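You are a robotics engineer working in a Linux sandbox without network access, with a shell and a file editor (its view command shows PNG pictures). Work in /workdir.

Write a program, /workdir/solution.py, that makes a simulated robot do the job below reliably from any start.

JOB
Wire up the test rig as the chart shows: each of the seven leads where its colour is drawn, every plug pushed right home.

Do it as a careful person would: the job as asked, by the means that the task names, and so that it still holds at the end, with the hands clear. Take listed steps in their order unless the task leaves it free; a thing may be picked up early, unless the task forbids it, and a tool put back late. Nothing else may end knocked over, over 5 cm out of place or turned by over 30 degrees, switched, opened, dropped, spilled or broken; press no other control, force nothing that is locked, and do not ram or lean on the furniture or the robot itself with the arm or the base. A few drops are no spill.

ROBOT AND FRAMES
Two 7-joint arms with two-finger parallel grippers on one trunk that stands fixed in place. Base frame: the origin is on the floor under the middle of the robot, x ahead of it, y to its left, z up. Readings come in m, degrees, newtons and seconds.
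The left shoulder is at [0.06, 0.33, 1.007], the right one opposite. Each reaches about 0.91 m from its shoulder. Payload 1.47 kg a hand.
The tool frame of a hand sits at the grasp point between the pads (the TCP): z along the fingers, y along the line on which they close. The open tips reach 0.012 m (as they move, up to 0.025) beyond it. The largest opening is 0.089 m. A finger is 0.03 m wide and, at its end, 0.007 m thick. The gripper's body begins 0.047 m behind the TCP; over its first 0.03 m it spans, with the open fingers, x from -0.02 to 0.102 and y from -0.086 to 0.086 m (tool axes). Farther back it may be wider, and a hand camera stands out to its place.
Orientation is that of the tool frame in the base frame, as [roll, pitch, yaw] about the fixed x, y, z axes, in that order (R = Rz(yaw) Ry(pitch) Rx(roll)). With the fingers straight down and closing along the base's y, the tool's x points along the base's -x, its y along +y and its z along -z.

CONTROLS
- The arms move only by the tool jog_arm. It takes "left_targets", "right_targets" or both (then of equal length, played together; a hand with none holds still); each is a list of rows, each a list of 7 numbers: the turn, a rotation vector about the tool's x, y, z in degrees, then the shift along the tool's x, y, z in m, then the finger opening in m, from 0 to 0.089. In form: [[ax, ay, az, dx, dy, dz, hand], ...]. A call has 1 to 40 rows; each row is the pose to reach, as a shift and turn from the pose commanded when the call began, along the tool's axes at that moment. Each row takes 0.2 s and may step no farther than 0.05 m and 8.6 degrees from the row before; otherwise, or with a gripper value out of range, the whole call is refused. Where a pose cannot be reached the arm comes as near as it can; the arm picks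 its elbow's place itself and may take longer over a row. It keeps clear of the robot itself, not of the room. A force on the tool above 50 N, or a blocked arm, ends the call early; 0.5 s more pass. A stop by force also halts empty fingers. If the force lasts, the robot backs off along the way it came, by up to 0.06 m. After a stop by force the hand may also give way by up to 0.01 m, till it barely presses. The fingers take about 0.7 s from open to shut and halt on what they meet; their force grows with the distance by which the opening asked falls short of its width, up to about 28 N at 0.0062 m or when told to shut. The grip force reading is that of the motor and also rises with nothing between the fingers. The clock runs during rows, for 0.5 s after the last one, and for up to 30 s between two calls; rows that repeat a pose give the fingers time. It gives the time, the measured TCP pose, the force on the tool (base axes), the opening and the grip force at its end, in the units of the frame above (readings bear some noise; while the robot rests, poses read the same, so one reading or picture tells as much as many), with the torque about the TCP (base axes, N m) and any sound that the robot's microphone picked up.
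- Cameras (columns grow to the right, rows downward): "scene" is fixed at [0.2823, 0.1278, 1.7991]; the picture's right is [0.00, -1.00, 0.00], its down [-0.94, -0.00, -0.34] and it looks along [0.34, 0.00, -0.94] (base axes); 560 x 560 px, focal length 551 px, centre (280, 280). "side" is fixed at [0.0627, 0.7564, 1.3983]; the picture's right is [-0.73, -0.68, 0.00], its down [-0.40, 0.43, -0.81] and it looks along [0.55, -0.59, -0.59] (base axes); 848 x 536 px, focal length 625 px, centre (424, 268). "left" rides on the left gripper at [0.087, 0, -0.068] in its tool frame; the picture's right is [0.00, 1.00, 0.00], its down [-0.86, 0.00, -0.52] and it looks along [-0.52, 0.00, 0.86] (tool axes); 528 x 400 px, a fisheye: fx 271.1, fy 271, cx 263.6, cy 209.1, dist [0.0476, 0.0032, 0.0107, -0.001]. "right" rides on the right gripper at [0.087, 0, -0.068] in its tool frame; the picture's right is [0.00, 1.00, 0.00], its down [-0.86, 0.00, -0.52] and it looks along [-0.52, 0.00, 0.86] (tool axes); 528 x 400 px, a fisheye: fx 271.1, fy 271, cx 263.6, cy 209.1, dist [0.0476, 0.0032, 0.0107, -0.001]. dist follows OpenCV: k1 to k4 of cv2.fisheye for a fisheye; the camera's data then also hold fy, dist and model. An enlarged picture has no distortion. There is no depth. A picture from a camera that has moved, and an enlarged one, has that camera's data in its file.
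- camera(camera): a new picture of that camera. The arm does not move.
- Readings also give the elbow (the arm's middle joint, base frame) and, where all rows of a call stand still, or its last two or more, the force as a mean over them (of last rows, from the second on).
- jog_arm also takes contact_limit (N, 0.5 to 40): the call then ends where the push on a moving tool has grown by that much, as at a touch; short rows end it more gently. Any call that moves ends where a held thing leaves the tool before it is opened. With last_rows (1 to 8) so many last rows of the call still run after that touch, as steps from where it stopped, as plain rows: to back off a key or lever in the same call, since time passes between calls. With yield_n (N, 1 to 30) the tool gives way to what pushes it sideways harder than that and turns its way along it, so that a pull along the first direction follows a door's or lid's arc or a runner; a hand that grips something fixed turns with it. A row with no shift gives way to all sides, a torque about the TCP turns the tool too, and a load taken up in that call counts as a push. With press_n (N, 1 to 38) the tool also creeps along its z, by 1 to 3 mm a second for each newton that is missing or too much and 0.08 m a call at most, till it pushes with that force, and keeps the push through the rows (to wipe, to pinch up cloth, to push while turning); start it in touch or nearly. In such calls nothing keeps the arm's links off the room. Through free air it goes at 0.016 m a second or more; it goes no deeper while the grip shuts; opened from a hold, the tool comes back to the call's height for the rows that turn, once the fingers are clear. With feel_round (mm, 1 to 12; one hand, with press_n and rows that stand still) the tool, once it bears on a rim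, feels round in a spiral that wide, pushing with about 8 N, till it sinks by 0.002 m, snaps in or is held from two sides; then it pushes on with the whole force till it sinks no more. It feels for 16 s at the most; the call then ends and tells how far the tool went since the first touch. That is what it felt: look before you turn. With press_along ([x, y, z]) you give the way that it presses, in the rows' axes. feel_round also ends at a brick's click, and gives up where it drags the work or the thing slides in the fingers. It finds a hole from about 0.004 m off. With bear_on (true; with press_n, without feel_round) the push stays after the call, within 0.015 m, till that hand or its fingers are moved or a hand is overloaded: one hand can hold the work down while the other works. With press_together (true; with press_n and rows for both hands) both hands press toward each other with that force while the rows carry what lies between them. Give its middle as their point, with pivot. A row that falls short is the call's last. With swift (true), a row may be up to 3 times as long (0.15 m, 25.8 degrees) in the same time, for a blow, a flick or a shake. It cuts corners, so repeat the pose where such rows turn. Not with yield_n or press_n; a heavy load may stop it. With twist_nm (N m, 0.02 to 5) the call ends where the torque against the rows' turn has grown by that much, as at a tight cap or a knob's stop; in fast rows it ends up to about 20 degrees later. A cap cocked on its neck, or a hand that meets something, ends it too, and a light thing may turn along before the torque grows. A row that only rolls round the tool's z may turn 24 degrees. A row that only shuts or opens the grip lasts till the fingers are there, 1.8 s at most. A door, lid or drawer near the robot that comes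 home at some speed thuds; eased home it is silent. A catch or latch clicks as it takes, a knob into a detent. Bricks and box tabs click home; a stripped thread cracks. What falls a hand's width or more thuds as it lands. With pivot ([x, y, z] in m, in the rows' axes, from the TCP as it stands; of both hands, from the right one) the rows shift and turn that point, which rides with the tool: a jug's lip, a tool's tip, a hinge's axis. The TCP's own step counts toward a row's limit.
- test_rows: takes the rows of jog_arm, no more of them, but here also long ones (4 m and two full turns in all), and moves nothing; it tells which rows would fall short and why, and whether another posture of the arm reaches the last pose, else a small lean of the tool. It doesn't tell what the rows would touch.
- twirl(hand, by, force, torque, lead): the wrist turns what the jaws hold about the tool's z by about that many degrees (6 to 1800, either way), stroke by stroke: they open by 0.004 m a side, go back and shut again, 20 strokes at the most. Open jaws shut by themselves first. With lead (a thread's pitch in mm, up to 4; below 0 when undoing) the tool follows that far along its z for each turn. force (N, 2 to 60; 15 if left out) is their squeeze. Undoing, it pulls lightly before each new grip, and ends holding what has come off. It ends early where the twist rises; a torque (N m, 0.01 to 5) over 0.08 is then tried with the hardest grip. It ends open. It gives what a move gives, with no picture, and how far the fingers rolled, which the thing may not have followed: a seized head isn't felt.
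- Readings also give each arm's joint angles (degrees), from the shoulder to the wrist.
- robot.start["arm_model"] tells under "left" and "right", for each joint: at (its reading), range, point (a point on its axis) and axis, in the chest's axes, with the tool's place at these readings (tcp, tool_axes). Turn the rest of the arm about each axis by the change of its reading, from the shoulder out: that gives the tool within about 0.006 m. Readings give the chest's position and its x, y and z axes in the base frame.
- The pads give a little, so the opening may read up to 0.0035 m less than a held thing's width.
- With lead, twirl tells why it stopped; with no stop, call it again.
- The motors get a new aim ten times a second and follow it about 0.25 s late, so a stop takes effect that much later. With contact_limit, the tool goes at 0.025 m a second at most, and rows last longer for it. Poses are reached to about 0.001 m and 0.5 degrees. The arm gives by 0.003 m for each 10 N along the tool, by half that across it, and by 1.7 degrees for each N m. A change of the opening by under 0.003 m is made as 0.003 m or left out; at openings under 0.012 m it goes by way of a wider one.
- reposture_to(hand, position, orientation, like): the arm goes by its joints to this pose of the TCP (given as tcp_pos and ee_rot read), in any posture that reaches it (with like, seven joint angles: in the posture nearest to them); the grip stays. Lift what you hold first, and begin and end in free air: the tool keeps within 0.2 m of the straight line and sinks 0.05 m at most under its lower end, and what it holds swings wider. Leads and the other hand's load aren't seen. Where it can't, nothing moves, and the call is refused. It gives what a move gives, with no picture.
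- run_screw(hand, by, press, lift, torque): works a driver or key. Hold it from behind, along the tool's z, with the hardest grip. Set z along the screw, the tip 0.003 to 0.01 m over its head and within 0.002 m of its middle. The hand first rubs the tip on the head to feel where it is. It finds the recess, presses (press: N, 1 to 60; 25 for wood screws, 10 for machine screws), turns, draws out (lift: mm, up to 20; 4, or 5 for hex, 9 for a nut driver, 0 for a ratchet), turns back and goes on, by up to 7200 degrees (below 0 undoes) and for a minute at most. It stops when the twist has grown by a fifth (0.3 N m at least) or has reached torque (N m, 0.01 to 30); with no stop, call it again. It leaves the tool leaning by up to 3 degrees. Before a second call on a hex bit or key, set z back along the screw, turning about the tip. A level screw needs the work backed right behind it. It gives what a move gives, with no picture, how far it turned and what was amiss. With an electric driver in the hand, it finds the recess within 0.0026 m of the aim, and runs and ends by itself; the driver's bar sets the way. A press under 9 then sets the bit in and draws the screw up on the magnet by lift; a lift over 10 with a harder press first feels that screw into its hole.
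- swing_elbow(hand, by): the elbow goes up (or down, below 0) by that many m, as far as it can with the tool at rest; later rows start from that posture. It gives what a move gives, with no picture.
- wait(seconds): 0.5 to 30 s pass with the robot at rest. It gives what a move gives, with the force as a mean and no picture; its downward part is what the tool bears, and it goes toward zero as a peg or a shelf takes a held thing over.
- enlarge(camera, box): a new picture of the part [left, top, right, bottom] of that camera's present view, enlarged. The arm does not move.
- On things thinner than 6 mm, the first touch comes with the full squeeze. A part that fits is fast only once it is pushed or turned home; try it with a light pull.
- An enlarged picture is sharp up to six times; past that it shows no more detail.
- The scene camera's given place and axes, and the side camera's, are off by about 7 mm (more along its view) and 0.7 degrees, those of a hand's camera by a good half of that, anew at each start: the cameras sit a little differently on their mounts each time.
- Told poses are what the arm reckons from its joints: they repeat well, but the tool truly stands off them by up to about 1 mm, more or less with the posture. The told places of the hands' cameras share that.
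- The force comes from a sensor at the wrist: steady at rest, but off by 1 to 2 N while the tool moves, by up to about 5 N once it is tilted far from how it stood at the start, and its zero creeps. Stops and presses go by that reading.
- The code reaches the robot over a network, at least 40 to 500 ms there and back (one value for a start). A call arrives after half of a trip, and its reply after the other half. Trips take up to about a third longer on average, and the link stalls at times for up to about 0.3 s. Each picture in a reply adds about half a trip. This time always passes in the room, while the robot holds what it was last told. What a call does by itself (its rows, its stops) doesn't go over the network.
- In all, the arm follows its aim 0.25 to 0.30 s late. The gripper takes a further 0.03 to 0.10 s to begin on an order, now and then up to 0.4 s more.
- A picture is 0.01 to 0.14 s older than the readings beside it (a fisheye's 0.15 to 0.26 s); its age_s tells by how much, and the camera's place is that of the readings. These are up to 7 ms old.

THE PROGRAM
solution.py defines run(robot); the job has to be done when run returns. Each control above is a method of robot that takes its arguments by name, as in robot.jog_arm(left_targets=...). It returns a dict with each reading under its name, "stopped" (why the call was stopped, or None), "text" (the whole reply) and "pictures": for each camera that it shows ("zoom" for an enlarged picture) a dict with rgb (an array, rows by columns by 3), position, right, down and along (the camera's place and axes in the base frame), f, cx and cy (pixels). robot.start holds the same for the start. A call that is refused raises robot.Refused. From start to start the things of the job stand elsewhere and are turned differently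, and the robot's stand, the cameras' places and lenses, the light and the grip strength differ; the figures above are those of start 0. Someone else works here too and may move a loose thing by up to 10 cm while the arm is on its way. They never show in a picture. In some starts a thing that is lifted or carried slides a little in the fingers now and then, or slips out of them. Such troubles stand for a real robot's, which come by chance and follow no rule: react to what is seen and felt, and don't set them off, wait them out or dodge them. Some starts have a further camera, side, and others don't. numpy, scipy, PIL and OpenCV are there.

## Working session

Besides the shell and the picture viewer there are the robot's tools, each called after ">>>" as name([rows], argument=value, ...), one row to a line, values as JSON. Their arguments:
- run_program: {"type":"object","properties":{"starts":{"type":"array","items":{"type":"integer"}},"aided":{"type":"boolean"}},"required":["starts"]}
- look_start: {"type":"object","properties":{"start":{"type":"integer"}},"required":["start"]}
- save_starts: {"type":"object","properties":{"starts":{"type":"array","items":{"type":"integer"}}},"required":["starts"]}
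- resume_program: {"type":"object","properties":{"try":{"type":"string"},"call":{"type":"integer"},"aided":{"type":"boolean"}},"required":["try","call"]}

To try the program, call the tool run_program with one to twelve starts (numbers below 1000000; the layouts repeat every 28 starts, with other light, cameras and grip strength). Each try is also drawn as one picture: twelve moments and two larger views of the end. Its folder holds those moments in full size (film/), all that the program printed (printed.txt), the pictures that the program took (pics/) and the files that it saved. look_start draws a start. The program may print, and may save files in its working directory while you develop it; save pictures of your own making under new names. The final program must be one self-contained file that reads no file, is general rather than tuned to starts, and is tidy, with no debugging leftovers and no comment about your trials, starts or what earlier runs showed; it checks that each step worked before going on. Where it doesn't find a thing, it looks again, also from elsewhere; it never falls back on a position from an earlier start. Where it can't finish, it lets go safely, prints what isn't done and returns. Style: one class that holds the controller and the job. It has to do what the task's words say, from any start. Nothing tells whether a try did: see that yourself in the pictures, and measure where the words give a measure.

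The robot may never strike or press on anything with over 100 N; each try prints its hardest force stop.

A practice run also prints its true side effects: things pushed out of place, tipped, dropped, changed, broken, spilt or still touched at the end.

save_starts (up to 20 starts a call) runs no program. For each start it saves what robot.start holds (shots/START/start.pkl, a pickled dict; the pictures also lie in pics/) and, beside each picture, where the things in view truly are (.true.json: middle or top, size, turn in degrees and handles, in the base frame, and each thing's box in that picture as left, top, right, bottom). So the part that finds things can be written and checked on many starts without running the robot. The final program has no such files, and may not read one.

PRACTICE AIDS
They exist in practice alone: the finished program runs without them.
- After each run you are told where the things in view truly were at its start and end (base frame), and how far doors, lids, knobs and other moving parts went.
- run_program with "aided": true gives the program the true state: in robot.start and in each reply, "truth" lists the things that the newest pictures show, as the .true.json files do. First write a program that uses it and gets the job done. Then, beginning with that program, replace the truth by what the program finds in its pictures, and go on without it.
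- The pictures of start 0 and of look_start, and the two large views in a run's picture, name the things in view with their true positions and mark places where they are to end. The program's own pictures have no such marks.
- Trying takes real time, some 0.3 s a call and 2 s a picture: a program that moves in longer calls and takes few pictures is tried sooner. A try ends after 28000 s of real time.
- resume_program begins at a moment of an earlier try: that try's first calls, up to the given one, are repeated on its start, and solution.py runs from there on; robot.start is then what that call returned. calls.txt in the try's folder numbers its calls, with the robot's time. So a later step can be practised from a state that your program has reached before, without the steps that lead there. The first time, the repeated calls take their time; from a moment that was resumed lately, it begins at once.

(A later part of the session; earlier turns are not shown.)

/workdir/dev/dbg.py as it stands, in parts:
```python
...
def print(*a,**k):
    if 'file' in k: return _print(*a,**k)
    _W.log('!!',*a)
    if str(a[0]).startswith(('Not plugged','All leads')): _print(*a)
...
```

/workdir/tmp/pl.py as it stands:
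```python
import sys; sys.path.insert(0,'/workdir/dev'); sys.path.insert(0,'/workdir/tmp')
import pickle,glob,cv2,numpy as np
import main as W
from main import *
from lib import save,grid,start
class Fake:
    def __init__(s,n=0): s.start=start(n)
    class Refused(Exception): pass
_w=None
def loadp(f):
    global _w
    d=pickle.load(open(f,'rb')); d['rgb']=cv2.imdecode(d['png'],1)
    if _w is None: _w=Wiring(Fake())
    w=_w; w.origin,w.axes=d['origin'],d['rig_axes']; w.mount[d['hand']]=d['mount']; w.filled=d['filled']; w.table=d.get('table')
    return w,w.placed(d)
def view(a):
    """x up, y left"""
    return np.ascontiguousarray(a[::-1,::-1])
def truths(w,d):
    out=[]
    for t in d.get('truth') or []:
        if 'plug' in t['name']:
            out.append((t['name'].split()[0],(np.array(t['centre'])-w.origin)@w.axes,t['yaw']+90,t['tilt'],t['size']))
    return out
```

```bash
cd /workdir && cat dev/dbg.py; cat tmp/sm.py tmp/lg.py tmp/pv.py tmp/ed.py
```

```text
import time as _time, pickle as _pickle, traceback as _tb, sys as _sys
def _callers(n=8):
    f=_sys._getframe(2); out=[]
    while f and len(out)<n: out.append(f.f_code.co_name); f=f.f_back
    return out
CAP=2900
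SKIP=()
class Dbg(Wiring):
    def __init__(s, robot):
        s.f=open('log.txt','w'); s.n=0; s.k=0; s.t0=_time.time(); s.tag='survey'
        super().__init__(robot)
    def log(s,*a):
        with np.printoptions(precision=4,suppress=True,linewidth=200): print(*a,file=s.f,flush=True)
    def call(s,name,**kw):
        if _time.time()-s.t0>CAP: raise KeyError('time cap')
        who=[f for f in _callers() if f not in('move','go','call','travel','attempt')][:2]
        try: r=super().call(name,**kw)
        except Exception as e: s.log('  REFUSED',name,who,e); raise
        s.n+=1
        h=kw.get('hand') or kw.get('camera') or ('left' if 'left_targets' in kw else 'right')
        if name in('camera','enlarge') or h not in SIDE:
            s.truth=r.get('truth'); return r
        p=s.pose(h)
        extra=[l for l in r['text'].split('\n') if not l.startswith(('clock','left_','right_','chest','left joints','right joints'))]
        s.log(f"  {s.n} t={r.get('clock'):.0f} {'<'.join(who)} {h[0]} [{p[0]*1e3:.1f} {p[1]*1e3:.1f} {p[2]*1e3:.1f} | {p[3]:.0f} {p[4]:.1f} {p[5]:.0f}] F={s.state[h+'_wrist_force']} gap={s.state[h+'_finger_gap']*1e3:.1f} q={[round(x) for x in s.state[h+'_joint angles']]+[round(s.state[h+'_elbow'][2],2)]}",*[e[:170] for e in extra if not e.startswith('stops so far')])
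        return r
    def can_follow(s,hand,way):
        tr=s.robot.test_rows; txt=['refused']
        class R:
            Refused=s.robot.Refused
            def test_rows(_,**k):
                r=tr(**k); txt[0]=r['text']; return r
        real,s.robot=s.robot,R()
        try: ok=super().can_follow(hand,way)
        finally: s.robot=real
        s.n+=1
        if not ok: s.log('  cannot follow',np.round(way[-1],2),txt[0][txt[0].find('(row'):][:70])
        return ok
    def photograph(s,hand,about=None,radius=None,tag=None):
        p=super().photograph(hand,about,radius); s.k+=1
        tag=tag or _callers()[0]
        d={k:v for k,v in p.items() if k!='rgb'}
        d.update(table=s.table,origin=s.origin,rig_axes=s.axes,mount=s.mount[hand],about=about,job=s.tag,filled=set(s.filled),truth=getattr(s,'truth',None),png=cv2.imencode('.png',p['rgb'])[1])
        _pickle.dump(d,open(f'p{s.k:03d}_{tag}.pkl','wb')); s.log(f'  pic {s.k} {tag}')
        return p
    def survey(s):
        super().survey(); s.log('RIG',s.origin,np.degrees(np.arctan2(s.axes[1,0],s.axes[0,0])),s.mount)
    def detect(s,*a):
        r=super().detect(*a)
        s.log('  detect',*[f"({p['place'][0]*1e3:.0f},{p['place'][1]*1e3:.0f},{p['place'][2]*1e3:.0f} {p['yaw']} {p['kind'][:3].replace(' o','e')} {p['score']:.2f})" for p in r]); return r
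    def _m(s,name,hand,plug,*a):
        s.log('>>',name,plug['kind'],np.round(plug['place']*1e3),plug['yaw'])
        r=getattr(super(),name)(hand,plug,*a)
        if not r: s.log('   no way')
        return r
    def take(s,*a): return s._m('take',*a)
    def shift(s,*a): return s._m('shift',*a)
    def nudge(s,*a): return s._m('nudge',*a)
    def wire(s,hand):
        if hand not in SKIP: return super().wire(hand)
    def press_again(s,*a):
        s.log('>> press_again',a[1]); s.trace=[]; s.mouth=s.filled[a[1]]; s.zero=np.zeros(3)
        try: return super().press_again(*a)
        finally: s.log('  AGAIN',' '.join(s.trace))
    def lay_anew(s,*a): s.log('>> lay_anew',a[1]); return super().lay_anew(*a)
    def work_on(s,hand,socket,used):
        colour=COLOURS[socket]
        if s.tag!=(colour,socket) or not used:
            s.tag=(colour,socket); s.log('==',colour,socket,'call',s.n,'real',round(_time.time()-s.t0))
        _pickle.dump({k:v for k,v in s.__dict__.items() if k in('origin','axes','mount','gap','yaw','filled','joints','n','k','misses','table')},open(f'state_{s.n:04d}.pkl','wb'))
        if not hasattr(s,'lensed'): s.lensed=1; _pickle.dump(s.lens,open('lens.pkl','wb'))
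        return super().work_on(hand,socket,used)
    def fit_held(s,picture,pose,gap,colour,kind,rolls,expected,reach):
        _pickle.dump((pose,gap,kind,rolls,expected,reach),open(f'p{s.k:03d}_gauge.arg','wb'))
        r=super().fit_held(picture,pose,gap,colour,kind,rolls,expected,reach); tr=''
        c0=pose[:3]+attitude(pose)@attitude([0,0,0,0,r[1],0]).T@(r[2]+[0,0,(PLUGS[kind][2]+PLUGS[kind][3])/2])
        for x in s.truth or []:
            c=(np.array(x['centre'])-s.origin)@s.axes if 'plug' in x['name'] else 9
            if np.linalg.norm(c-pose[:3])<0.04: tr=f"true tilt {x['tilt']} vs {abs(r[1]-pose[4]):.0f} err {np.round((c0-c)*1e3,1)}"
        s.log(f'  held {r[0]*1e3:.0f} lean {r[1]:.0f}/{expected:.0f} tip {r[2][0]*1e3:.1f} {r[2][2]*1e3:.1f} roll {r[3]:.0f}',tr)
        return r
    def shove(s,hand,*a):
        lg=s.log; s.log=lambda *a:None; sn=s.snapped
        try: F=super().shove(hand,*a)
        finally: del s.log
        d=(s.pose(hand)[:3]-s.mouth[:3])*1e3; F0=F-s.zero
        s.trace.append((f"({d[0]:.1f},{d[1]:.1f})" if len(a)>1 or (s.snapped and not sn) or F0[2]>18 else '')+f"{-d[2]:.1f}:{F0[2]:.0f}"+('*' if s.snapped and not sn else ''))
        return F
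    def force(s,hand):
        F=super().force(hand)
        if _callers()[0]=='push_in': s.zero=F
        return F
    def push_in(s,hand,socket,mouth):
        s.mouth=mouth; s.trace=[]
        try: ok=super().push_in(hand,socket,mouth)
        finally: s.log('  PUSH',socket,f'L{mouth[4]:.0f}','OK' if socket in s.filled else 'FAIL',' '.join(s.trace),'miss',np.round(s.misses[hand][-1]*1e3,1))
        return ok
    def ease_off(s,hand):
        s.trace.append('|'); return super().ease_off(hand)
_print=print
def print(*a,**k):
    if 'file' in k: return _print(*a,**k)
    _W.log('!!',*a)
    if str(a[0]).startswith(('Not plugged','All leads')): _print(*a)
def run(robot):
    global _W
    _W=w=Dbg(robot)
    try: w.run()
    except Exception: w.log(_tb.format_exc()); _print(_tb.format_exc()[-60:])
    w.log('END real',round(_time.time()-w.t0))
def _truth(w,h,pt=None):
    w.call('camera',camera=h); P=w.pose(h)[:3] if pt is None else pt
    for t in w.truth or []:
        c=(np.array(t['centre'])-w.origin)@w.axes if 'plug' in t['name'] else 9
        if np.linalg.norm(c-P)<0.035: return f"rel {np.round((c-P)*1e3,1)} z {t['centre'][2]} tilt {t['tilt']}"
def _heard(r): return ' '.join(l[7:] for l in r['text'].split('\n') if l.startswith('heard'))
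def _went(r): return ' '.join(l[l.find('['):] for l in r['text'].split('\n') if 'went' in l)
import sys,re
# one line per socket: tactics, failures
for f in sys.argv[1:]:
    print('---',f.split('/')[1]); line=''; prev=None; n0=0
    L=open(f).read().split('\n')
    for i,l in enumerate(L):
        if l.startswith('=='):
            m=re.match(r'== (\w+) (.*) call (\d+)',l); key=m.group(2)
            if key!=prev:
                if line: print(line[:W] if (W:=int(__import__('os').environ.get('W',260))) else line)
                line=f"{m.group(3)} {key}:"; prev=key
            else: line+=' =='
        elif l.startswith('>>'):
            ok=not any(x.startswith('   no way') for x in L[i+1:next((j for j in range(i+1,len(L)) if L[j].startswith(('>>','=='))),len(L))])
            m=re.match(r'>> (\w+) (.*) \[ *(\S+) +(\S+) .*\] (\S+)',l)
            if not m: line+=' ANEW'
            elif ok: line+=f" {m.group(1)[0].upper()}{'e' if 'edge' in m.group(2) else ''}({m.group(3)[:-1]},{m.group(4)[:-1]},{m.group(5)})"
        elif 'PUSH' in l: line+=' ok' if ' OK ' in l else ' FAIL'
        elif l.startswith('!!'): line+=' !'+l.split(': ')[-1].replace('the ','')[:22]
        elif 'pop' in l: line+=' POP'
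        elif 'thud' in l: line+=' THUD'
        elif re.search(r'above 50|blocked',l): line+=' STOP'
    print(line[:300])
import sys,re
# lg.py run start from to : compact log between call numbers
f=f'runs/{sys.argv[1]}_start{sys.argv[2]}/log.txt'; a,b=int(sys.argv[3]),int(sys.argv[4]); n=0
for l in open(f):
    m=re.match(r'  (\d+) t=',l)
    if m: n=int(m.group(1))
    if a<=n<=b:
        l=re.sub(r' q=\[.*?\]','' if len(sys.argv)<6 else r'\g<0>',l.rstrip()); l=re.sub(r'stopped in row \d+ \(\w+ hand\): the force on the tool changed.*','touch',l)
        if re.search(r' (rest|aim)<',l) and 'heard' not in l: continue
        print(l[:230])
import sys
from pl import *
# pv.py run start:pic ... : raw pictures side by side
ims=[]
for a in sys.argv[2:]:
    s,k=a.split(':'); f=glob.glob(f'runs/{sys.argv[1]}_start{s}/p{int(k):03d}_*.pkl')[0]
    im=cv2.imdecode(pickle.load(open(f,'rb'))['png'],1)[:,:,::-1]; im=cv2.resize(im,None,fx=400/im.shape[0],fy=400/im.shape[0],interpolation=cv2.INTER_AREA).copy()
    cv2.putText(im,a,(3,16),0,0.6,(0,0,255),2); ims.append(im)
rows=[[]]
for im in ims:
    if sum(i.shape[1] for i in rows[-1])+im.shape[1]>1860: rows.append([])
    rows[-1].append(im)
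rows=[np.hstack(r) for r in rows]; W_=max(r.shape[1] for r in rows)
cv2.imwrite('tmp/m.png',np.vstack([np.pad(r,((0,0),(0,W_-r.shape[1]),(0,0))) for r in rows]))
s=open('/workdir/dev/main.py').read()
def rep(a,b):
    global s
    assert s.count(a)>=1,a
    s=s.replace(a,b)
def between(a,b,new):
    global s
    i=s.index(a); j=s.index(b,i); s=s[:i]+new+s[j:]
def done():
    open('/workdir/dev/main.py','w').write(s)
    open('/workdir/solution.py','w').write(s+open('/workdir/dev/dbg.py').read())
    compile(s,'m','exec')
```

```bash
cd /workdir && W=600 python tmp/sm.py runs/041_start*/log.txt | grep -v ": T[e]*([^)]*) ok$"; grep -h END runs/041_start*/log.txt
```

```text
--- 041_start12
104 supply -: S(33,84,16) T(17,116,40) ok
242 jig +: T(-50,214,356) FAIL POP FAIL FAIL POP !plug did not go in S(-48,214,336) T(-75,198,336) FAIL FAIL FAIL !plug did not go in S(-74,198,308) N(-50,221,340) N(-82,231,340) T(-97,237,340) FAIL FAIL FAIL POP !plug did not go in T(-87,236,308) FAIL FAIL POP FAIL !plug did not go in S(-88,237,308) == T(-75,258,300) FAIL FAIL FAIL !plug did not go in T(-45,171,336) ok
--- 041_start14
101 supply -: S(39,100,4) T(17,134,36) ok
237 jig +: S(-16,186,316) T(-43,181,328) ok
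285 meter COM: N(74,85,144) T(16,226,300) ok
344 hub 1: S(15,-338,4) S(-29,-382,16) N(-72,-400,20) T(-93,-409,28) ok
418 jig DATA: Se(-15,-398,44) S(-2,-418,64) N(-31,-419,60) N(-36,-429,60) S(-39,-435,56) S(-59,-419,52) N(-32,-432,56) T(-45,-450,60) ok
615 hub 3: Se(39,-242,212) S(-48,-334,12) N(-34,-378,40)
--- 041_start15
104 supply -: S(29,105,340) T(5,140,4) ok
152 jig -: S(10,137,328) T(0,153,328) ok
259 jig +: T(-89,240,356) FAIL POP FAIL POP FAIL POP !left hand did not arri THUD T(-53,254,312) FAIL FAIL FAIL !left hand did not arri THUD S(-60,249,0) S(-60,218,12) N(-52,196,32) N(-66,191,44) T(-79,185,56) FAIL FAIL FAIL POP !left hand did not arri THUD T(14,177,316) FAIL POP FAIL FAIL POP !left
--- 041_start16
102 supply -: S(-65,86,356) T(-53,120,0) ok
207 hub 12V: S(-1,264,296) S(-60,208,320) T(-41,227,320) ok
270 jig +: S(-58,135,344) T(-42,188,328) ok
325 meter COM: S(16,185,272) T(2,207,292) FAIL FAIL !plug sits badly in fin T(17,166,284) FAIL ok
491 hub 1: N(7,-268,0) N(-3,-290,4) S(-16,-290,4) T(-69,-347,8) ok
577 jig DATA: T(-47,-303,32) !plug sits badly in fin T(-60,-308,44) FAIL FAIL !plug has slipped Se(22,-148,12) !fingers shut on nothin
--- 041_start17
109 supply -: S(-80,91,336) T(-72,170,332) ok
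246 jig +: S(-29,134,340) T(58,190,268) !fingers do not hold pl T(58,206,268) FAIL ok
333 meter COM: S(22,148,316) !held thing left tool;  S(30,154,304) T(-9,187,296) ok
404 hub 1: S(-126,-244,8) T(-93,-402,48) ok
537 hub 3: S(-56,-308,28) S(-44,-369,40) T(-21,-390,52) ok
598 pink phone: T(-59,-335,24) ok !!! All leads are plugg
--- 041_start18
403 purple phone: Se(45,-488,92) T(-8,-479,84) ok
481 pink phone: T(-8,-398,52) ok !!! All leads are plugg
--- 041_start20
290 hub 1: N(-71,-274,356) T(-99,-272,0) ok
417 hub 3: T(27,-387,332) THUD !held thing left tool;  S(19,-386,336) T(-28,-359,340) ok
475 pink phone: T(-13,-415,56) ok !!! All leads are plugg
--- 041_start21
98 supply -: S(-86,93,356) T(-74,122,4) !held thing left tool;  T(-83,116,4) ok
349 jig DATA: S(24,-322,56) T(-73,-388,52) ok
425 purple phone: Se(-46,-436,56) T(-82,-430,52) ok
473 hub 3: N(53,-346,336) S(38,-321,336) T(-16,-345,340) ok
530 pink phone: T(-14,-333,24) ok !!! All leads are plugg
--- 041_start22
103 supply -: S(-45,108,340) S(-28,90,0) N(-28,159,344) N(-42,160,340) S(-45,162,336) S(-64,163,336) N(-52,202,328) N(-54,194,336) S(-55,194,336) == S(-74,169,340) S(-55,216,332) N(-72,200,332) N(-76,196,336) S(-78,194,340) S(-87,171,344) N(-57,217,336) N(-62,221,328) S(-63,222,328) == S(-72,186,328) S(-41,246,320) N(-74,214,320) N(-84,222,324) S(-84,221,324) S(-88,187,324) T(-67,240,316) ok
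573 hub 12V: S(5,210,312) T(-30,212,320) ok
688 hub 1: S(-108,-276,352) T(-75,-419,32) ok
739 jig DATA: S(-97,-318,348) S(-109,-374,16) T(-91,-419,28) ok
802 hub 2: S(-62,-284,52) T(-29,-388,68) ok
877 hub 3: N(41,-264,24)
--- 041_start25
100 supply -: S(-43,124,8) !something lies under f S(-44,125,4) !something lies under f N(-44,126,4) T(-54,126,8) THUD ok
184 jig -: N(-51,79,0) N(-57,84,356) S(-67,94,352) S(-23,197,304) T(1,213,304) ok
336 jig +: T(-56,169,336) FAIL ok
429 hub 1: S(-39,-278,348) T(-62,-347,352) ok
551 purple phone: Se(-67,-439,52) T(-63,-458,56) ok
604 hub 3: T(20,-351,328) THUD !held thing left tool;  S(-1,-352,348) T(-46,-374,348) ok
673 pink phone: T(-28,-364,32) ok !!! All leads are plugg
--- 041_start26
102 supply -: S(25,110,336) !fingers shut on nothin S(23,105,340) T(-1,150,324) ok
168 jig -: T(-8,96,356) FAIL POP ok
441 purple phone: Se(-10,-473,64) T(-47,-463,64) FAIL !plug sits badly in fin Se(-46,-466,40) Te(-72,-450,28) !plug sits badly in fin Ne(-69,-449,24) N(-71,-454,0) T(-97,-452,356) FAIL FAIL ok
663 hub 3: T(-13,-363,32) !plug sits badly in fin T(-12,-363,36) ok
710 pink phone: T(-3,-400,52) ok !!! All leads are plugg
--- 041_start27
44 supply +: T(-70,164,348) FAIL POP FAIL FAIL !left hand did not arri THUD T(-29,199,340) FAIL POP FAIL POP ok
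264 supply -: S(-20,92,348) T(-8,113,28) ok
440 meter COM: T(-64,242,304) FAIL FAIL POP FAIL POP !plug did not go in T(-54,229,296) FAIL FAIL FAIL !plug did not go in S(-48,211,228) S(-16,213,200) N(-17,240,220) N(-12,234,216) T(-10,231,212) FAIL FAIL FAIL
END real 2903
END real 2913
END real 2902
END real 2904
END real 2233
END real 1810
END real 1802
END real 1889
END real 2904
END real 2608
END real 2600
END real 2904
```

```bash
cd /workdir && grep -E "PUSH|held |^==|!!" runs/041_start12/log.txt | cut -c1-330 | sed -n 1,60p
```

```text
== red supply + call 44 real 94
  held 39 lean 60/60 tip -6.0 -41.0 roll 0 true tilt 6 vs 5 err [-0.4 -0.8  2.6]
  PUSH supply + L60 OK (-0.7,-0.4)1.6:3 2.3:5 6.6:3 7.1:6 7.7:8 8.3:11 8.4:12 8.9:14 (-1.5,-0.4)13.1:12* | miss [ 0.  -0.4]
== red meter A call 73 real 181
  held 42 lean 64/60 tip -4.5 -41.2 roll 0 true tilt 10 vs 9 err [-0.1 -1.6  2.8]
  PUSH meter A L64 OK (-0.4,-0.2)2.3:4 2.8:6 6.4:4 7.0:6 7.6:9 8.1:11 8.5:13 (-1.0,-0.2)13.0:11* 13.0:14 | miss [ 0.  -0.2]
== black supply - call 104 real 280
  held 38 lean 60/60 tip -5.7 -41.5 roll 0 true tilt 6 vs 5 err [-0.1 -0.7  3.4]
  PUSH supply - L60 OK (0.5,-0.6)-0.4:4 1.2:5 5.7:3 5.9:7 6.5:9 7.4:10 8.1:13 8.3:15 (-0.1,-0.2)12.4:13* | miss [ 0.  -0.6]
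== black jig - call 152 real 442
  held 31 lean 64/68 tip -8.0 -43.3 roll 0 true tilt 10 vs 9 err [ 0.1 -0.7  2.1]
  PUSH jig - L64 OK (0.0,-1.0)2.9:4 3.8:6 7.3:4 8.1:7 8.6:10 9.2:12 9.9:15 (-0.5,-0.8)13.9:13* | miss [ 0. -1.]
== grey supply 12V call 182 real 539
  held 33 lean 60/60 tip -6.2 -35.2 roll 0 true tilt 6 vs 5 err [ 0.  -0.3  2.6]
  PUSH supply 12V L60 OK (-0.6,-0.5)0.4:5 0.7:7 1.9:8 2.4:11 3.0:13 3.2:14 (-1.2,-0.2)7.3:12* | miss [ 0.  -0.5]
== grey hub 12V call 212 real 649
  held 33 lean 58/60 tip -3.5 -34.7 roll 0 true tilt 6 vs 3 err [ 0.2 -0.9  3.1]
  PUSH hub 12V L58 OK (0.1,-1.0)-0.3:4 0.4:7 1.8:8 2.5:11 2.8:13 (-0.5,-0.4)7.3:10* 7.3:14 | miss [ 0. -1.]
== yellow jig + call 242 real 791
  held 37 lean 58/60 tip -6.5 -40.2 roll 0 true tilt 5 vs 3 err [-0.1 -0.9  3. ]
  PUSH jig + L58 FAIL (0.2,-0.3)1.2:4 2.2:6 6.0:3 6.7:7 7.7:10 8.5:12 8.8:15 10.3:17 (-0.5,-0.0)11.1:19 (-0.7,-0.1)11.7:22* | miss [ 0. -1.]
  held 37 lean 58/60 tip -6.5 -41.5 roll 0 true tilt 5 vs 3 err [-0.1 -0.5  2.3]
  PUSH jig + L58 FAIL (0.1,-0.5)3.3:4 6.5:3 8.1:6 8.4:8 8.9:11 9.8:14 11.3:15 11.4:17 (-0.9,-0.1)11.7:21 | 9.1:6 9.0:9 9.1:13 9.1:15 9.7:18 (2.8,-1.1)9.7:21 | miss [ 0. -1.]
  held 37 lean 60/60 tip -10.5 -43.7 roll 0 true tilt 5 vs 5 err [ 0.2 -1.1  2.5]
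  PUSH jig + L60 FAIL (-0.2,-0.6)3.6:6 7.1:3 8.1:7 8.5:9 9.3:12 9.9:16 11.6:16 (-0.9,-0.4)12.0:19 (-1.2,-0.3)12.1:22* | miss [ 0. -1.]
!! yellow to jig +: the plug did not go in
  held 34 lean 52/68 tip -12.7 -38.8 roll 0 true tilt 3 vs 3 err [-0.  -0.2  2.5]
  PUSH jig + L52 FAIL (0.3,-0.8)2.2:6 6.0:3 7.0:7 7.4:9 8.0:12 8.6:14 10.1:15 (-0.3,-0.6)10.6:19 (-0.4,-0.5)10.8:23 | 7.0:4 6.9:8 6.9:12 6.6:14 7.0:18 (-2.8,-0.1)7.2:21 | miss [ 0. -1.]
  held 36 lean 60/68 tip -10.5 -43.1 roll 0 true tilt 6 vs 5 err [-0.1 -0.7  2.7]
  PUSH jig + L60 FAIL (0.3,-0.3)2.9:5 5.7:2 7.7:5 8.1:8 8.5:11 9.1:13 9.8:15 11.0:16 (-0.7,0.0)11.4:19 (-0.8,0.1)11.7:23 | 10.9:4 10.7:8 10.9:10 10.9:15 10.9:16 (-1.3,0.3)10.9:19 | miss [ 0. -1.]
  held 36 lean 60/68 tip -10.2 -43.1 roll 0 true tilt 6 vs 5 err [-0.1 -0.8  3. ]
  PUSH jig + L60 FAIL (-0.3,-0.4)3.2:6 6.4:3 7.0:5 8.2:9 8.6:12 9.5:15 11.3:16 (-1.3,-0.2)11.5:19 (-1.3,-0.1)11.6:22 | 10.6:4 10.6:9 10.5:11 10.9:16 (-0.3,-0.3)11.0:19 (-0.5,-0.2)10.9:21 | miss [ 0. -1.]
!! yellow to jig +: the plug did not go in
  held 37 lean 79/75 tip -5.0 -45.5 roll 0 true tilt 24 vs 24 err [ 0.2 -0.7  2.7]
  PUSH jig + L79 FAIL (-1.1,-0.4)2.4:4 3.6:6 7.4:4 8.0:7 8.9:10 9.3:12 9.5:15 9.7:18 (-1.8,0.0)11.3:21 | 13.4:5 13.3:8 13.1:12 13.0:14 13.3:17 (4.7,-0.4)13.5:20 | miss [ 0. -1.]
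  held 33 lean 61/75 tip -10.0 -43.2 roll 0 true tilt 5 vs 6 err [-0.4 -0.8  2.3]
  PUSH jig + L61 FAIL (-0.1,-0.6)2.8:5 3.5:7 7.3:4 8.2:8 8.5:11 9.0:13 9.1:16 (-0.7,-0.2)9.8:20 | 11.2:6 11.1:7 11.0:9 11.3:14 11.2:16 (-0.8,-0.2)11.2:19 (-0.9,-0.2)11.3:24 | miss [ 0. -1.]
  held 33 lean 59/75 tip -11.0 -42.5 roll 0 true tilt 5 vs 4 err [ 0.3 -0.6  2.3]
  PUSH jig + L59 FAIL (-0.4,-0.5)2.5:5 5.5:3 7.2:6 7.7:8 8.3:11 9.0:13 10.8:14 11.2:18 (-1.4,-0.5)11.4:20 | miss [ 0. -1.]
!! yellow to jig +: the plug did not go in
  held 37 lean 60/60 tip -6.0 -40.7 roll 0 true tilt 5 vs 5 err [ 0.  -1.   3.1]
  PUSH jig + L60 FAIL (-0.5,-0.5)2.8:6 6.2:4 6.9:7 7.6:9 8.1:12 8.8:14 10.4:16 (-1.3,-0.1)10.4:18 (-1.2,0.1)11.0:22 | 8.9:6 8.8:8 8.9:13 9.0:15 (3.9,-0.3)9.0:18 (3.7,-0.2)9.1:21 | miss [ 0. -1.]
  held 36 lean 60/60 tip -11.0 -43.0 roll 0 true tilt 5 vs 5 err [-0.9  0.3  0.8]
  PUSH jig + L60 FAIL (-0.6,-0.3)2.9:4 6.8:3 7.6:5 8.1:8 8.7:10 9.2:14 9.9:15 11.7:16 (-1.3,-0.0)11.9:20 | miss [ 0. -1.]
  held 37 lean 60/60 tip -10.7 -43.0 roll 0 true tilt 5 vs 5 err [-0.1 -0.8  1.7]
  PUSH jig + L60 FAIL (-0.3,-0.0)3.9:6 7.2:3 7.6:6 8.5:8 9.1:11 9.5:14 11.3:16 (-1.0,-0.3)11.6:20 | 10.2:5 10.1:10 10.2:14 10.4:15 (-1.0,-0.3)10.6:19 | miss [ 0. -1.]
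!! yellow to jig +: the plug did not go in
== yellow jig + call 675 real 2320
  held 38 lean 60/60 tip -6.0 -40.7 roll 0 true tilt 6 vs 5 err [ 0.5 -0.9  3. ]
  PUSH jig + L60 FAIL (0.1,-0.4)2.8:6 5.6:3 6.9:5 7.6:8 8.6:11 9.3:14 10.8:14 11.0:17 (-1.0,-0.0)11.5:20 | 8.5:5 8.5:8 8.1:11 8.2:16 (4.4,-0.1)8.7:19 (4.2,-0.0)8.7:21 | miss [ 0. -1.]
  held 37 lean 60/60 tip -10.7 -43.2 roll 0 true tilt 5 vs 5 err [ 0.4 -0.5  2.2]
  PUSH jig + L60 FAIL (-0.1,-0.3)2.8:6 6.5:3 7.6:7 7.9:8 8.5:12 9.1:14 10.5:16 (-0.5,0.1)10.8:19 | 11.6:5 11.5:7 11.4:10 11.5:15 11.5:16 (-0.8,-0.0)12.0:20 | miss [ 0. -1.]
  held 34 lean 60/60 tip -11.0 -42.2 roll 0 true tilt 6 vs 5 err [-0.2 -0.9  1.9]
  PUSH jig + L60 FAIL (-0.3,-0.7)2.8:5 6.2:3 7.5:6 7.7:8 8.2:11 9.0:14 9.4:16 11.2:17 (-1.1,-0.4)11.4:21 | 9.9:4 9.9:9 9.8:11 10.0:16 (-0.9,-0.5)10.2:19 (-1.0,-0.5)10.2:22 | miss [ 0. -1.]
!! yellow to jig +: the plug did not go in
  held 37 lean 70/68 tip -6.7 -45.1 roll 0 true tilt 15 vs 15 err [-0.2 -0.2  2.2]
  PUSH jig + L70 OK (-0.8,-0.0)2.7:4 3.8:6 7.1:4 8.3:8 8.8:10 9.5:13 9.5:15 (-1.7,0.1)9.9:19 | 13.0:4 12.9:8 12.8:11 13.2:14 (3.6,-0.1)17.1:12* | miss [ 0. -1.]
== yellow meter COM call 812 real 2782
  held 39 lean 60/60 tip -5.0 -41.0 roll 0 true tilt 6 vs 5 err [ 0.8 -1.   2.1]
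  PUSH meter COM L60 OK (0.1,-0.4)2.1:5 2.5:6 6.3:4 6.7:6 7.4:8 8.0:11 8.5:13 8.9:15 9.1:17 (-0.6,0.3)12.8:15* | miss [ 0.  -0.4]
```

```bash
cd /workdir && grep -E "PUSH|held |^==|!!" runs/041_start27/log.txt | cut -c1-300 | sed -n 1,60p
```

```text
== red supply + call 44 real 92
  held 37 lean 60/60 tip -5.0 -42.5 roll 0 true tilt 6 vs 5 err [ 0.9 -1.5  3.3]
  PUSH supply + L60 FAIL (0.2,-1.4)0.8:3 1.2:5 5.6:3 6.1:6 6.8:7 7.1:10 7.5:12 8.2:15 10.3:15 10.3:18 (-1.3,-1.8)10.7:22 | miss [0. 0.]
  held 37 lean 58/60 tip -5.7 -41.5 roll 0 true tilt 6 vs 3 err [ 0.6 -1.   3.6]
  PUSH supply + L58 FAIL (-1.1,-0.2)-4.1:7 (-2.0,0.2)-4.2:7 (1.0,-1.5)-0.5:2 0.8:4 1.3:6 5.0:4 5.5:8 6.1:10 6.8:12 7.4:14 9.2:15 9.6:18 (-0.5,-1.9)10.0:20 | 9.2:3 9.2:7 9.2:10 9.1:13 9.0:15 9.0:17 (3.4,-2.8)9.4:21 | miss [0. 0.]
  held 34 lean 58/60 tip -11.0 -42.0 roll 0 true tilt 5 vs 3 err [ 1.6 -1.2  3.5]
  PUSH supply + L58 FAIL (0.8,-1.1)0.8:4 1.9:5 5.7:3 6.0:6 7.1:9 7.7:11 8.0:13 10.1:15 10.3:17 (-0.0,-1.5)10.6:19 (-0.2,-1.4)10.6:21 | 9.8:4 9.7:6 9.6:10 9.6:13 10.0:16 (-0.3,-1.0)10.4:18 (-0.6,-1.4)10.1:21 | miss [0. 0.]
!! red to supply +: the left hand did not arrive (out of reach)
  held 38 lean 68/68 tip -5.2 -42.1 roll 0 true tilt 13 vs 13 err [ 0.8 -0.8  3.6]
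  PUSH supply + L68 FAIL (-0.6,-1.4)-0.4:4 1.3:6 5.1:4 5.3:5 6.2:8 6.5:10 6.8:12 7.5:15 (-1.5,-1.6)7.7:18 (-1.3,-1.6)9.3:19 (-1.6,-1.6)9.4:21 | 9.9:5 9.8:7 9.8:10 9.8:13 10.0:16 (4.7,-1.4)9.8:18 (4.6,-1.5)12.0:19* | miss [0. 0.]
  held 31 lean 58/68 tip -11.5 -41.8 roll 0 true tilt 5 vs 3 err [ 1.4 -1.2  2.8]
  PUSH supply + L58 FAIL (0.4,-1.4)-0.3:3 1.1:4 4.9:2 5.7:5 6.5:8 7.1:11 7.5:13 8.2:15 10.3:15 10.4:17 (-0.4,-1.8)11.8:20* | miss [0. 0.]
  held 31 lean 60/68 tip -10.7 -41.8 roll 0 true tilt 5 vs 5 err [ 0.9 -1.4  3.8]
  PUSH supply + L60 OK (0.4,-0.8)1.2:5 5.2:3 6.1:6 6.5:7 7.0:10 7.4:13 8.0:14 (-0.1,-1.2)12.1:13* | miss [ 0.  -0.8]
== red meter A call 219 real 669
  held 40 lean 60/60 tip -2.7 -41.0 roll 0 true tilt 5 vs 5 err [ 2.1 -1.5  2. ]
  PUSH meter A L60 OK (-0.3,-0.5)2.3:5 6.7:3 7.1:6 7.4:7 7.8:9 8.8:12 8.9:13 9.2:17 (-1.2,-0.5)9.2:18 (-1.4,-0.5)9.3:21 | 8.9:4 8.8:6 8.6:7 8.5:11 8.6:13 9.4:16 (7.2,-0.6)13.1:14* | miss [ 0.  -0.8]
== black supply - call 264 real 821
  held 37 lean 60/60 tip -5.0 -42.2 roll 0 true tilt 6 vs 5 err [ 0.6 -0.9  2.7]
  PUSH supply - L60 OK (-0.2,-1.3)0.3:4 2.0:6 5.9:4 6.6:7 6.7:8 7.4:11 8.0:13 (-0.7,-1.4)12.0:11* 12.0:14 | miss [ 0.  -1.3]
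== black jig - call 314 real 973
  held 34 lean 75/75 tip -5.0 -44.0 roll 0 true tilt 21 vs 20 err [ 1.7 -1.1  2.5]
  PUSH jig - L75 OK (-0.1,-0.8)1.7:5 5.5:2 6.6:4 7.5:9 7.9:11 8.8:13 (-0.4,-0.8)13.0:11* 12.9:15 | miss [ 0.  -0.8]
== grey supply 12V call 346 real 1058
  held 33 lean 58/60 tip -6.0 -35.0 roll 0 true tilt 5 vs 3 err [ 0.2 -0.8  4.1]
  PUSH supply 12V L58 OK (-0.2,-0.6)-1.3:4 -0.6:8 0.6:8 1.2:12 1.4:13 2.2:15 (-0.8,-0.7)6.1:13* | miss [ 0.  -0.6]
== grey hub 12V call 376 real 1152
  held 29 lean 66/60 tip -6.0 -37.0 roll 0 true tilt 11 vs 11 err [ 1.7 -1.   2.7]
  PUSH hub 12V L66 OK (-0.6,-0.4)0.2:4 1.8:7 2.1:9 2.5:11 3.2:13 (-1.1,-0.2)7.7:10* 7.7:16 | miss [ 0.  -0.4]
== yellow jig + call 408 real 1276
  held 37 lean 60/60 tip -5.0 -42.2 roll 0 true tilt 5 vs 5 err [ 1.4 -1.1  3. ]
  PUSH jig + L60 OK (0.2,-0.0)2.2:4 5.3:3 6.9:5 7.4:8 8.1:10 8.7:13 (0.0,-0.3)13.0:10* 13.1:14 | miss [ 0. -0.]
== yellow meter COM call 440 real 1395
  held 38 lean 60/60 tip -4.0 -42.0 roll 0 true tilt 5 vs 5 err [ 1.8 -1.5  1.5]
  PUSH meter COM L60 FAIL (-0.2,-1.1)2.0:4 2.9:6 6.9:5 7.3:6 7.7:8 8.4:11 8.7:13 9.2:15 10.9:16 (-1.3,-0.9)11.0:18 (-1.5,-0.9)11.0:20 | 9.4:4 9.3:6 9.3:9 9.3:10 9.3:14 9.4:16 9.4:18 (5.3,-2.6)9.4:21 | miss [ 0. -0.]
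  held 29 lean 60/60 tip -10.7 -43.2 roll 0 true tilt 5 vs 5 err [ 1.5 -0.9  2. ]
  PUSH meter COM L60 FAIL (-0.3,-1.0)1.6:4 3.0:6 6.5:5 7.3:7 7.6:8 8.2:11 8.6:13 9.0:15 10.9:15 10.9:18 (-1.1,-0.9)11.6:19* | miss [ 0. -0.]
  held 30 lean 60/60 tip -11.2 -42.5 roll 0 true tilt 6 vs 5 err [ 1.8 -1.5  3. ]
  PUSH meter COM L60 FAIL (-0.5,-1.3)2.3:6 2.8:6 6.4:4 6.8:7 7.7:9 7.9:11 8.3:14 10.5:14 10.7:15 10.9:18 (-1.6,-0.6)12.2:20* | miss [ 0. -0.]
!! yellow to meter COM: the plug did not go in
  held 35 lean 68/68 tip -5.0 -43.6 roll 0 true tilt 13 vs 13 err [ 1.5 -1.3  2.8]
  PUSH meter COM L68 FAIL (-1.0,-1.2)1.7:4 2.2:6 5.9:4 6.0:6 6.5:9 7.0:12 7.4:14 7.8:16 8.1:18 (-1.9,-0.7)7.9:20 | 11.7:4 11.5:6 11.6:8 11.7:10 11.9:12 12.4:14 12.4:16 (4.0,-2.5)12.7:19 (3.9,-2.3)12.7:21 | miss [ 0. -0.]
  held 26 lean 60/68 tip -10.5 -39.6 roll 0 true tilt 5 vs 5 err [ 1.6 -1.   2.9]
  PUSH meter COM L60 FAIL (-0.1,-1.4)2.1:3 2.7:5 7.1:4 7.4:6 7.8:8 8.2:11 8.6:12 8.8:14 8.9:17 (-1.3,-1.1)9.0:18 (-1.5,-0.9)9.2:22 | 8.3:3 8.2:6 8.2:8 8.3:10 8.3:12 8.5:15 8.4:18 (-1.5,-0.8)8.4:19 | miss [ 0. -0.]
  held 25 lean 58/68 tip -11.2 -40.3 roll 0 true tilt 4 vs 3 err [ 1.3 -1.8  3.1]
  PUSH meter COM L58 FAIL (-0.3,-0.7)1.7:4 2.4:6 6.6:4 6.8:6 7.1:8 7.8:11 8.2:12 8.7:15 10.3:15 (-1.3,-0.9)10.4:18 (-1.5,-1.0)10.4:20 | 8.6:4 8.5:7 8.4:9 8.3:12 8.3:14 8.4:16 8.5:18 (-2.1,-0.9)8.6:20 | miss [ 0. -0.]
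!! yellow to meter COM: the plug did not go in
  held 34 lean 60/60 tip -4.5 -35.2 roll 0 true tilt 5 vs 5 err [ 1.7 -1.   0.9]
  PUSH meter COM L60 FAIL (-0.5,-0.9)3.0:4 3.3:5 3.9:8 4.5:11 5.5:12 5.7:14 5.7:16 (-1.5,-0.8)5.9:18 (-1.6,-0.8)6.0:21 | 4.4:3 5.1:5 5.3:6 5.7:10 5.8:12 5.9:13 6.2:15 (5.5,-2.6)6.3:19 | miss [ 0. -0.]
  held 28 lean 62/60 tip -10.2 -35.7 roll 0 true tilt 8 vs 7 err [ 1.9 -1.2  2.3]
  PUSH meter COM L62 FAIL (-0.5,-1.3)2.2:4 2.7:6 5.8:6 5.8:9 5.8:10 5.9:12 6.1:16 6.2:18 (-1.9,-0.9)6.2:20 | 4.3:2 5.1:4 5.5:5 6.1:8 6.2:10 6.2:13 6.2:15 6.0:17 (-0.3,-0.9)6.0:20 | miss [ 0. -0.]
  held 24 lean 58/60 tip -12.2 -37.0 roll 0 true tilt 4 vs 3 err [ 1.6 -1.2  1.7]
  PUSH meter COM L58 FAIL (-0.0,-1.3)2.1:4 3.2:6 7.4:4 7.8:6 miss [ 0. -0.]
```

```bash
cd /workdir && ls runs/041_start12 | head -100 | tr '\n' ' '; ls runs/041_start12/film; ls runs/041_start12/pics | head -5; ls runs/041_start12/pics | wc -l
```

```text
calls.txt film film.png lens.pkl log.txt p001_survey.pkl p002_survey.pkl p003_survey.pkl p004_survey.pkl p005_survey.pkl p006_survey.pkl p007_survey.pkl p008_survey.pkl p009_survey.pkl p010_survey.pkl p011_find_plugs.pkl p012_look_closely.pkl p013_gauge.arg p013_gauge.pkl p014_find_plugs.pkl p015_look_closely.pkl p016_gauge.arg p016_gauge.pkl p017_find_plugs.pkl p018_look_closely.pkl p019_find_plugs.pkl p020_look_closely.pkl p021_gauge.arg p021_gauge.pkl p022_find_plugs.pkl p023_look_closely.pkl p024_gauge.arg p024_gauge.pkl p025_find_plugs.pkl p026_look_closely.pkl p027_gauge.arg p027_gauge.pkl p028_find_plugs.pkl p029_look_closely.pkl p030_gauge.arg p030_gauge.pkl p031_find_plugs.pkl p032_look_closely.pkl p033_gauge.arg p033_gauge.pkl p034_gauge.arg p034_gauge.pkl p035_gauge.arg p035_gauge.pkl p036_find_plugs.pkl p037_look_closely.pkl p038_find_plugs.pkl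 p039_look_closely.pkl p040_gauge.arg p040_gauge.pkl p041_gauge.arg p041_gauge.pkl p042_gauge.arg p042_gauge.pkl p043_find_plugs.pkl p044_look_closely.pkl p045_find_plugs.pkl p046_look_closely.pkl p047_find_plugs.pkl p048_look_closely.pkl p049_find_plugs.pkl p050_look_closely.pkl p051_gauge.arg p051_gauge.pkl p052_gauge.arg p052_gauge.pkl p053_gauge.arg p053_gauge.pkl p054_find_plugs.pkl p055_look_closely.pkl p056_gauge.arg p056_gauge.pkl p057_gauge.arg p057_gauge.pkl p058_gauge.arg p058_gauge.pkl p059_find_plugs.pkl p060_look_closely.pkl p061_find_plugs.pkl p062_look_closely.pkl p063_gauge.arg p063_gauge.pkl p064_gauge.arg p064_gauge.pkl p065_gauge.arg p065_gauge.pkl p066_find_plugs.pkl p067_look_closely.pkl p068_gauge.arg p068_gauge.pkl p069_find_plugs.pkl p070_look_closely.pkl p071_gauge.arg p071_gauge.pkl pics 00_0s.png
01_39s.png
02_94s.png
03_134s.png
04_213s.png
05_297s.png
06_455s.png
07_632s.png
08_780s.png
09_914s.png
10_1125s.png
11_1306s.png
000_left.json
000_left.png
000_right.json
000_right.png
000_scene.json
150
```

```bash
cd /workdir && python tmp/pv.py 041 12:31 12:36 12:43 12:54 27:14 27:11
```

```text
(no output)
```

View /workdir/tmp/m.png

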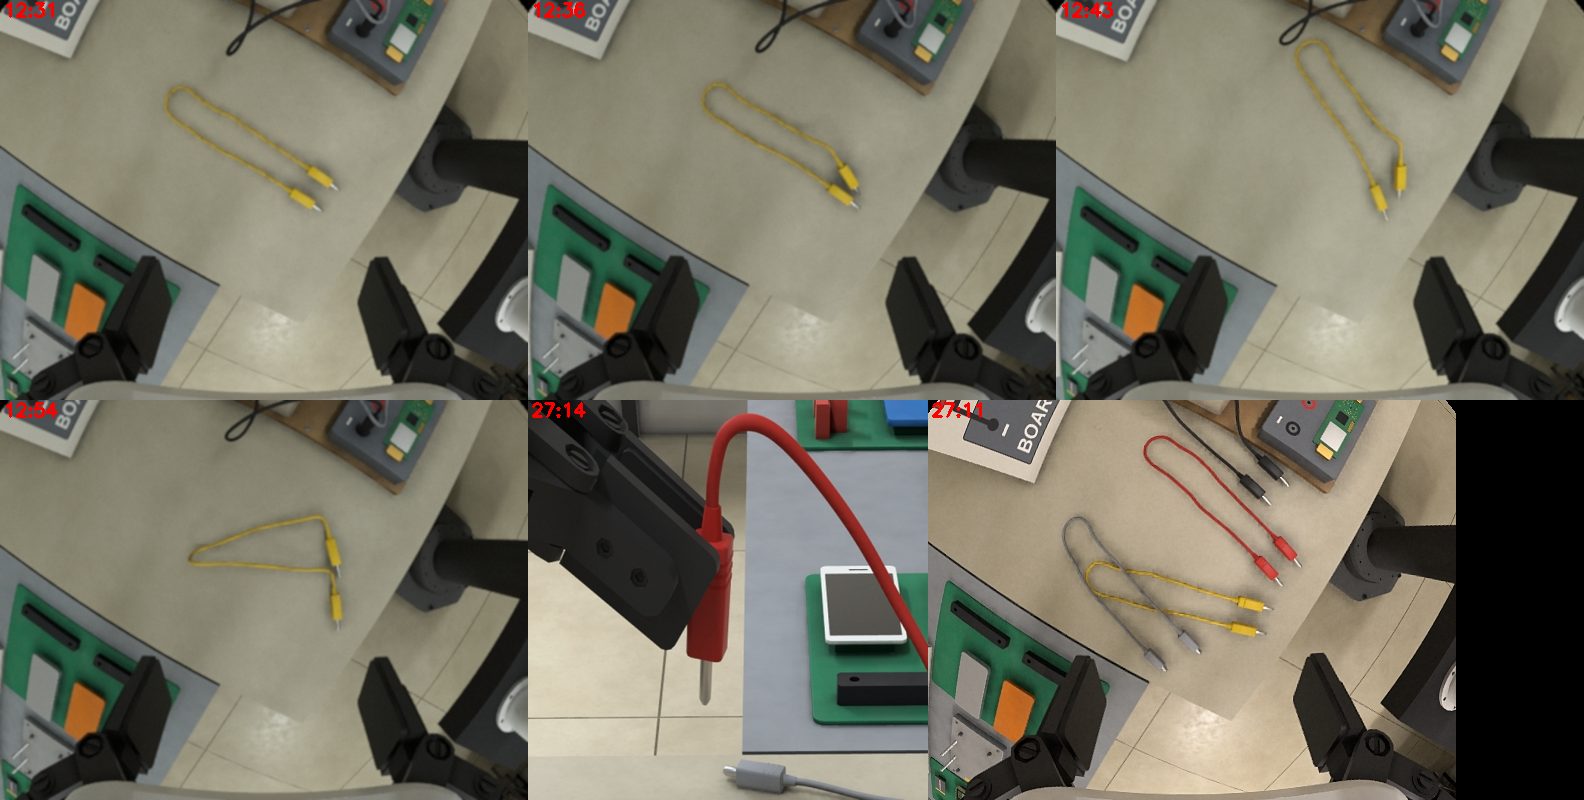

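```bash
cd /workdir && python tmp/lg.py 041 12 242 275 | cut -c1-200; python - <<'E'
import cv2,glob,numpy as np
fs=sorted(glob.glob('runs/041_start12/film/*.png'))
im=cv2.imread(fs[6]); print(im.shape)
E
```

```text
  242 t=391 release<deliver l [-79.0 -122.4 193.1 | -0 25.3 -0] F=[-0.6, -0.9, -0.7] gap=18.7
== yellow jig + call 242 real 791
  cannot follow [ -0.29   0.34   0.3  -90.     0.     0.  ] (row 2: joint 6, 7 at its end (1 is at the shoulder); short by 0.016 m
  246 t=397 reposture<rest l [-287.4 338.4 299.6 | -90 0.1 0] F=[0.0, -0.2, 0.0] gap=18.7
  pic 31 find_plugs
  detect (-44,247,0 0 ban 1.01) (-48,213,0 0 ban 1.00)
  pic 32 look_closely
  detect (-45,248,0 0 ban 1.20) (-50,214,0 356 ban 1.18) (4,211,0 176 ban 0.55) (4,246,0 176 ban 0.55) (29,210,0 176 ban 0.45)
>> take banana [-50. 214.   0.] 356
  254 t=409 reach_for<take l [-37.9 213.5 24.2 | -4 -30.0 -0] F=[0.3, 0.1, 0.8] gap=22.4
  255 t=412 touch_down<reach_for l [-37.3 212.9 0.5 | -4 -30.2 0] F=[0.2, 0.1, 1.6] gap=22.4 touch
  256 t=414 fingers<take l [-37.3 212.9 0.6 | -4 -30.2 0] F=[0.4, 0.1, 1.4] gap=12.0
  257 t=417 gauge<deliver l [-12.0 100.3 214.7 | -12 5.2 0] F=[-0.3, -0.4, -0.4] gap=12.0
  REFUSED reposture_to ['reposture', 'gauge'] it found no way there; nothing moved
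  REFUSED reposture_to ['reposture', 'gauge'] it found no way there; nothing moved
  258 t=420 gauge<deliver l [-9.6 99.5 215.1 | -12 54.9 -0] F=[-1.1, -1.2, -2.0] gap=12.0
  pic 33 gauge
  held 37 lean 58/60 tip -6.5 -40.2 roll 0 true tilt 5 vs 3 err [-0.1 -0.9  3. ]
  260 t=424 approach<push_in l [7.1 -0.5 107.2 | -0 58.1 -0] F=[-1.2, -1.9, -1.6] gap=12.0
  261 t=426 push_in<push_in l [6.5 -1.2 83.0 | -0 58.1 -0] F=[-1.1, -1.8, -1.5] gap=12.0
  262 t=428 peck<push_in l [6.7 -0.1 77.7 | -0 58.2 -0] F=[-1.1, -1.8, -1.2] gap=12.0 touch
  273 t=439 ease_off<ease_off l [5.8 -0.1 66.0 | 0 59.9 -1] F=[-1.0, -1.7, 0.8] gap=12.0 touch
  PUSH jig + L58 FAIL (0.2,-0.3)1.2:4 2.2:6 6.0:3 6.7:7 7.7:10 8.5:12 8.8:15 10.3:17 (-0.5,-0.0)11.1:19 (-0.7,-0.1)11.7:22* | miss [ 0. -1.]
  274 t=441 deliver<take l [6.1 0.4 95.1 | 0 59.9 -1] F=[-1.1, -1.8, -1.9] gap=12.0 heard: pop
  275 t=443 gauge<deliver l [-9.6 99.9 215.6 | -12 55.1 -0] F=[-0.9, -1.5, -1.8] gap=12.0
  pic 34 gauge
  held 37 lean 58/60 tip -6.5 -41.5 roll 0 true tilt 5 vs 3 err [-0.1 -0.5  2.3]
(400, 640, 3)
```

```bash
cd /workdir && cat tmp/exp_rp.py; sed -n 250,275p runs/041_start12/calls.txt | cut -c1-150
```

```text
import pickle
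def run(robot):
    w=Wiring.__new__(Wiring); w.robot=robot; w.state=dict(robot.start); w.snapped=w.popped=False
    w.__dict__.update(pickle.load(open('/workdir/runs/038_start15/state_0044.pkl','rb'))); w.map_room()
    f=open('log.txt','w'); P=lambda *a: print(*a,file=f,flush=True)
    def q(h): return [round(x) for x in w.state[h+'_joint angles']]
    hand,side='left',1; w.gap[hand]=0; w.yaw[hand]=-12
    for x,y in ((-0.01,0.195),(0.02,0.145),(0.07,0.145)):
      pose=np.array([x,MIDDLE+y*side,0.215,-12*side,55,0])
      for lean,dz in ((5,0),(25,0),(25,0.04)):
        w.travel(hand,pose-[0,0,-dz,0,55-lean,0],0); J=q(hand); res=[]
        for name,like in (('L',LEANING),('own',[*J[:3],155,20,-25,0]),('mid',[0,0,25,152,25,-25,-10]),('none',None)):
            place,axes=w.tool(pose); kw=dict(like=like) if like else {}
            try:
                w.call('reposture_to',hand=hand,position=place.tolist(),orientation=Rotation.from_matrix(axes).as_euler('xyz',degrees=True).tolist(),**kw)
                res.append(f"{name} ok {q(hand)}"); break
            except robot.Refused as e: res.append(name+' no')
        P(x,y,lean,dz,J,*res,w.state['left_finger_gap'])
250 402.0 s test_rows
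251 404.7 s jog_arm
252 404.8 s enlarge
253 406.7 s test_rows
254 409.4 s jog_arm
255 412.4 s jog_arm
256 414.1 s jog_arm
257 417.1 s jog_arm
258 420.2 s jog_arm
259 420.2 s enlarge
260 424.0 s jog_arm
261 425.6 s jog_arm
262 427.6 s jog_arm
263 428.8 s jog_arm
264 429.9 s jog_arm
265 430.9 s jog_arm
266 431.9 s jog_arm
267 433.0 s jog_arm
268 434.0 s jog_arm
269 435.0 s jog_arm
270 436.1 s jog_arm
271 437.1 s jog_arm
272 438.1 s jog_arm
273 439.1 s jog_arm
274 441.1 s jog_arm
275 443.4 s jog_arm
```

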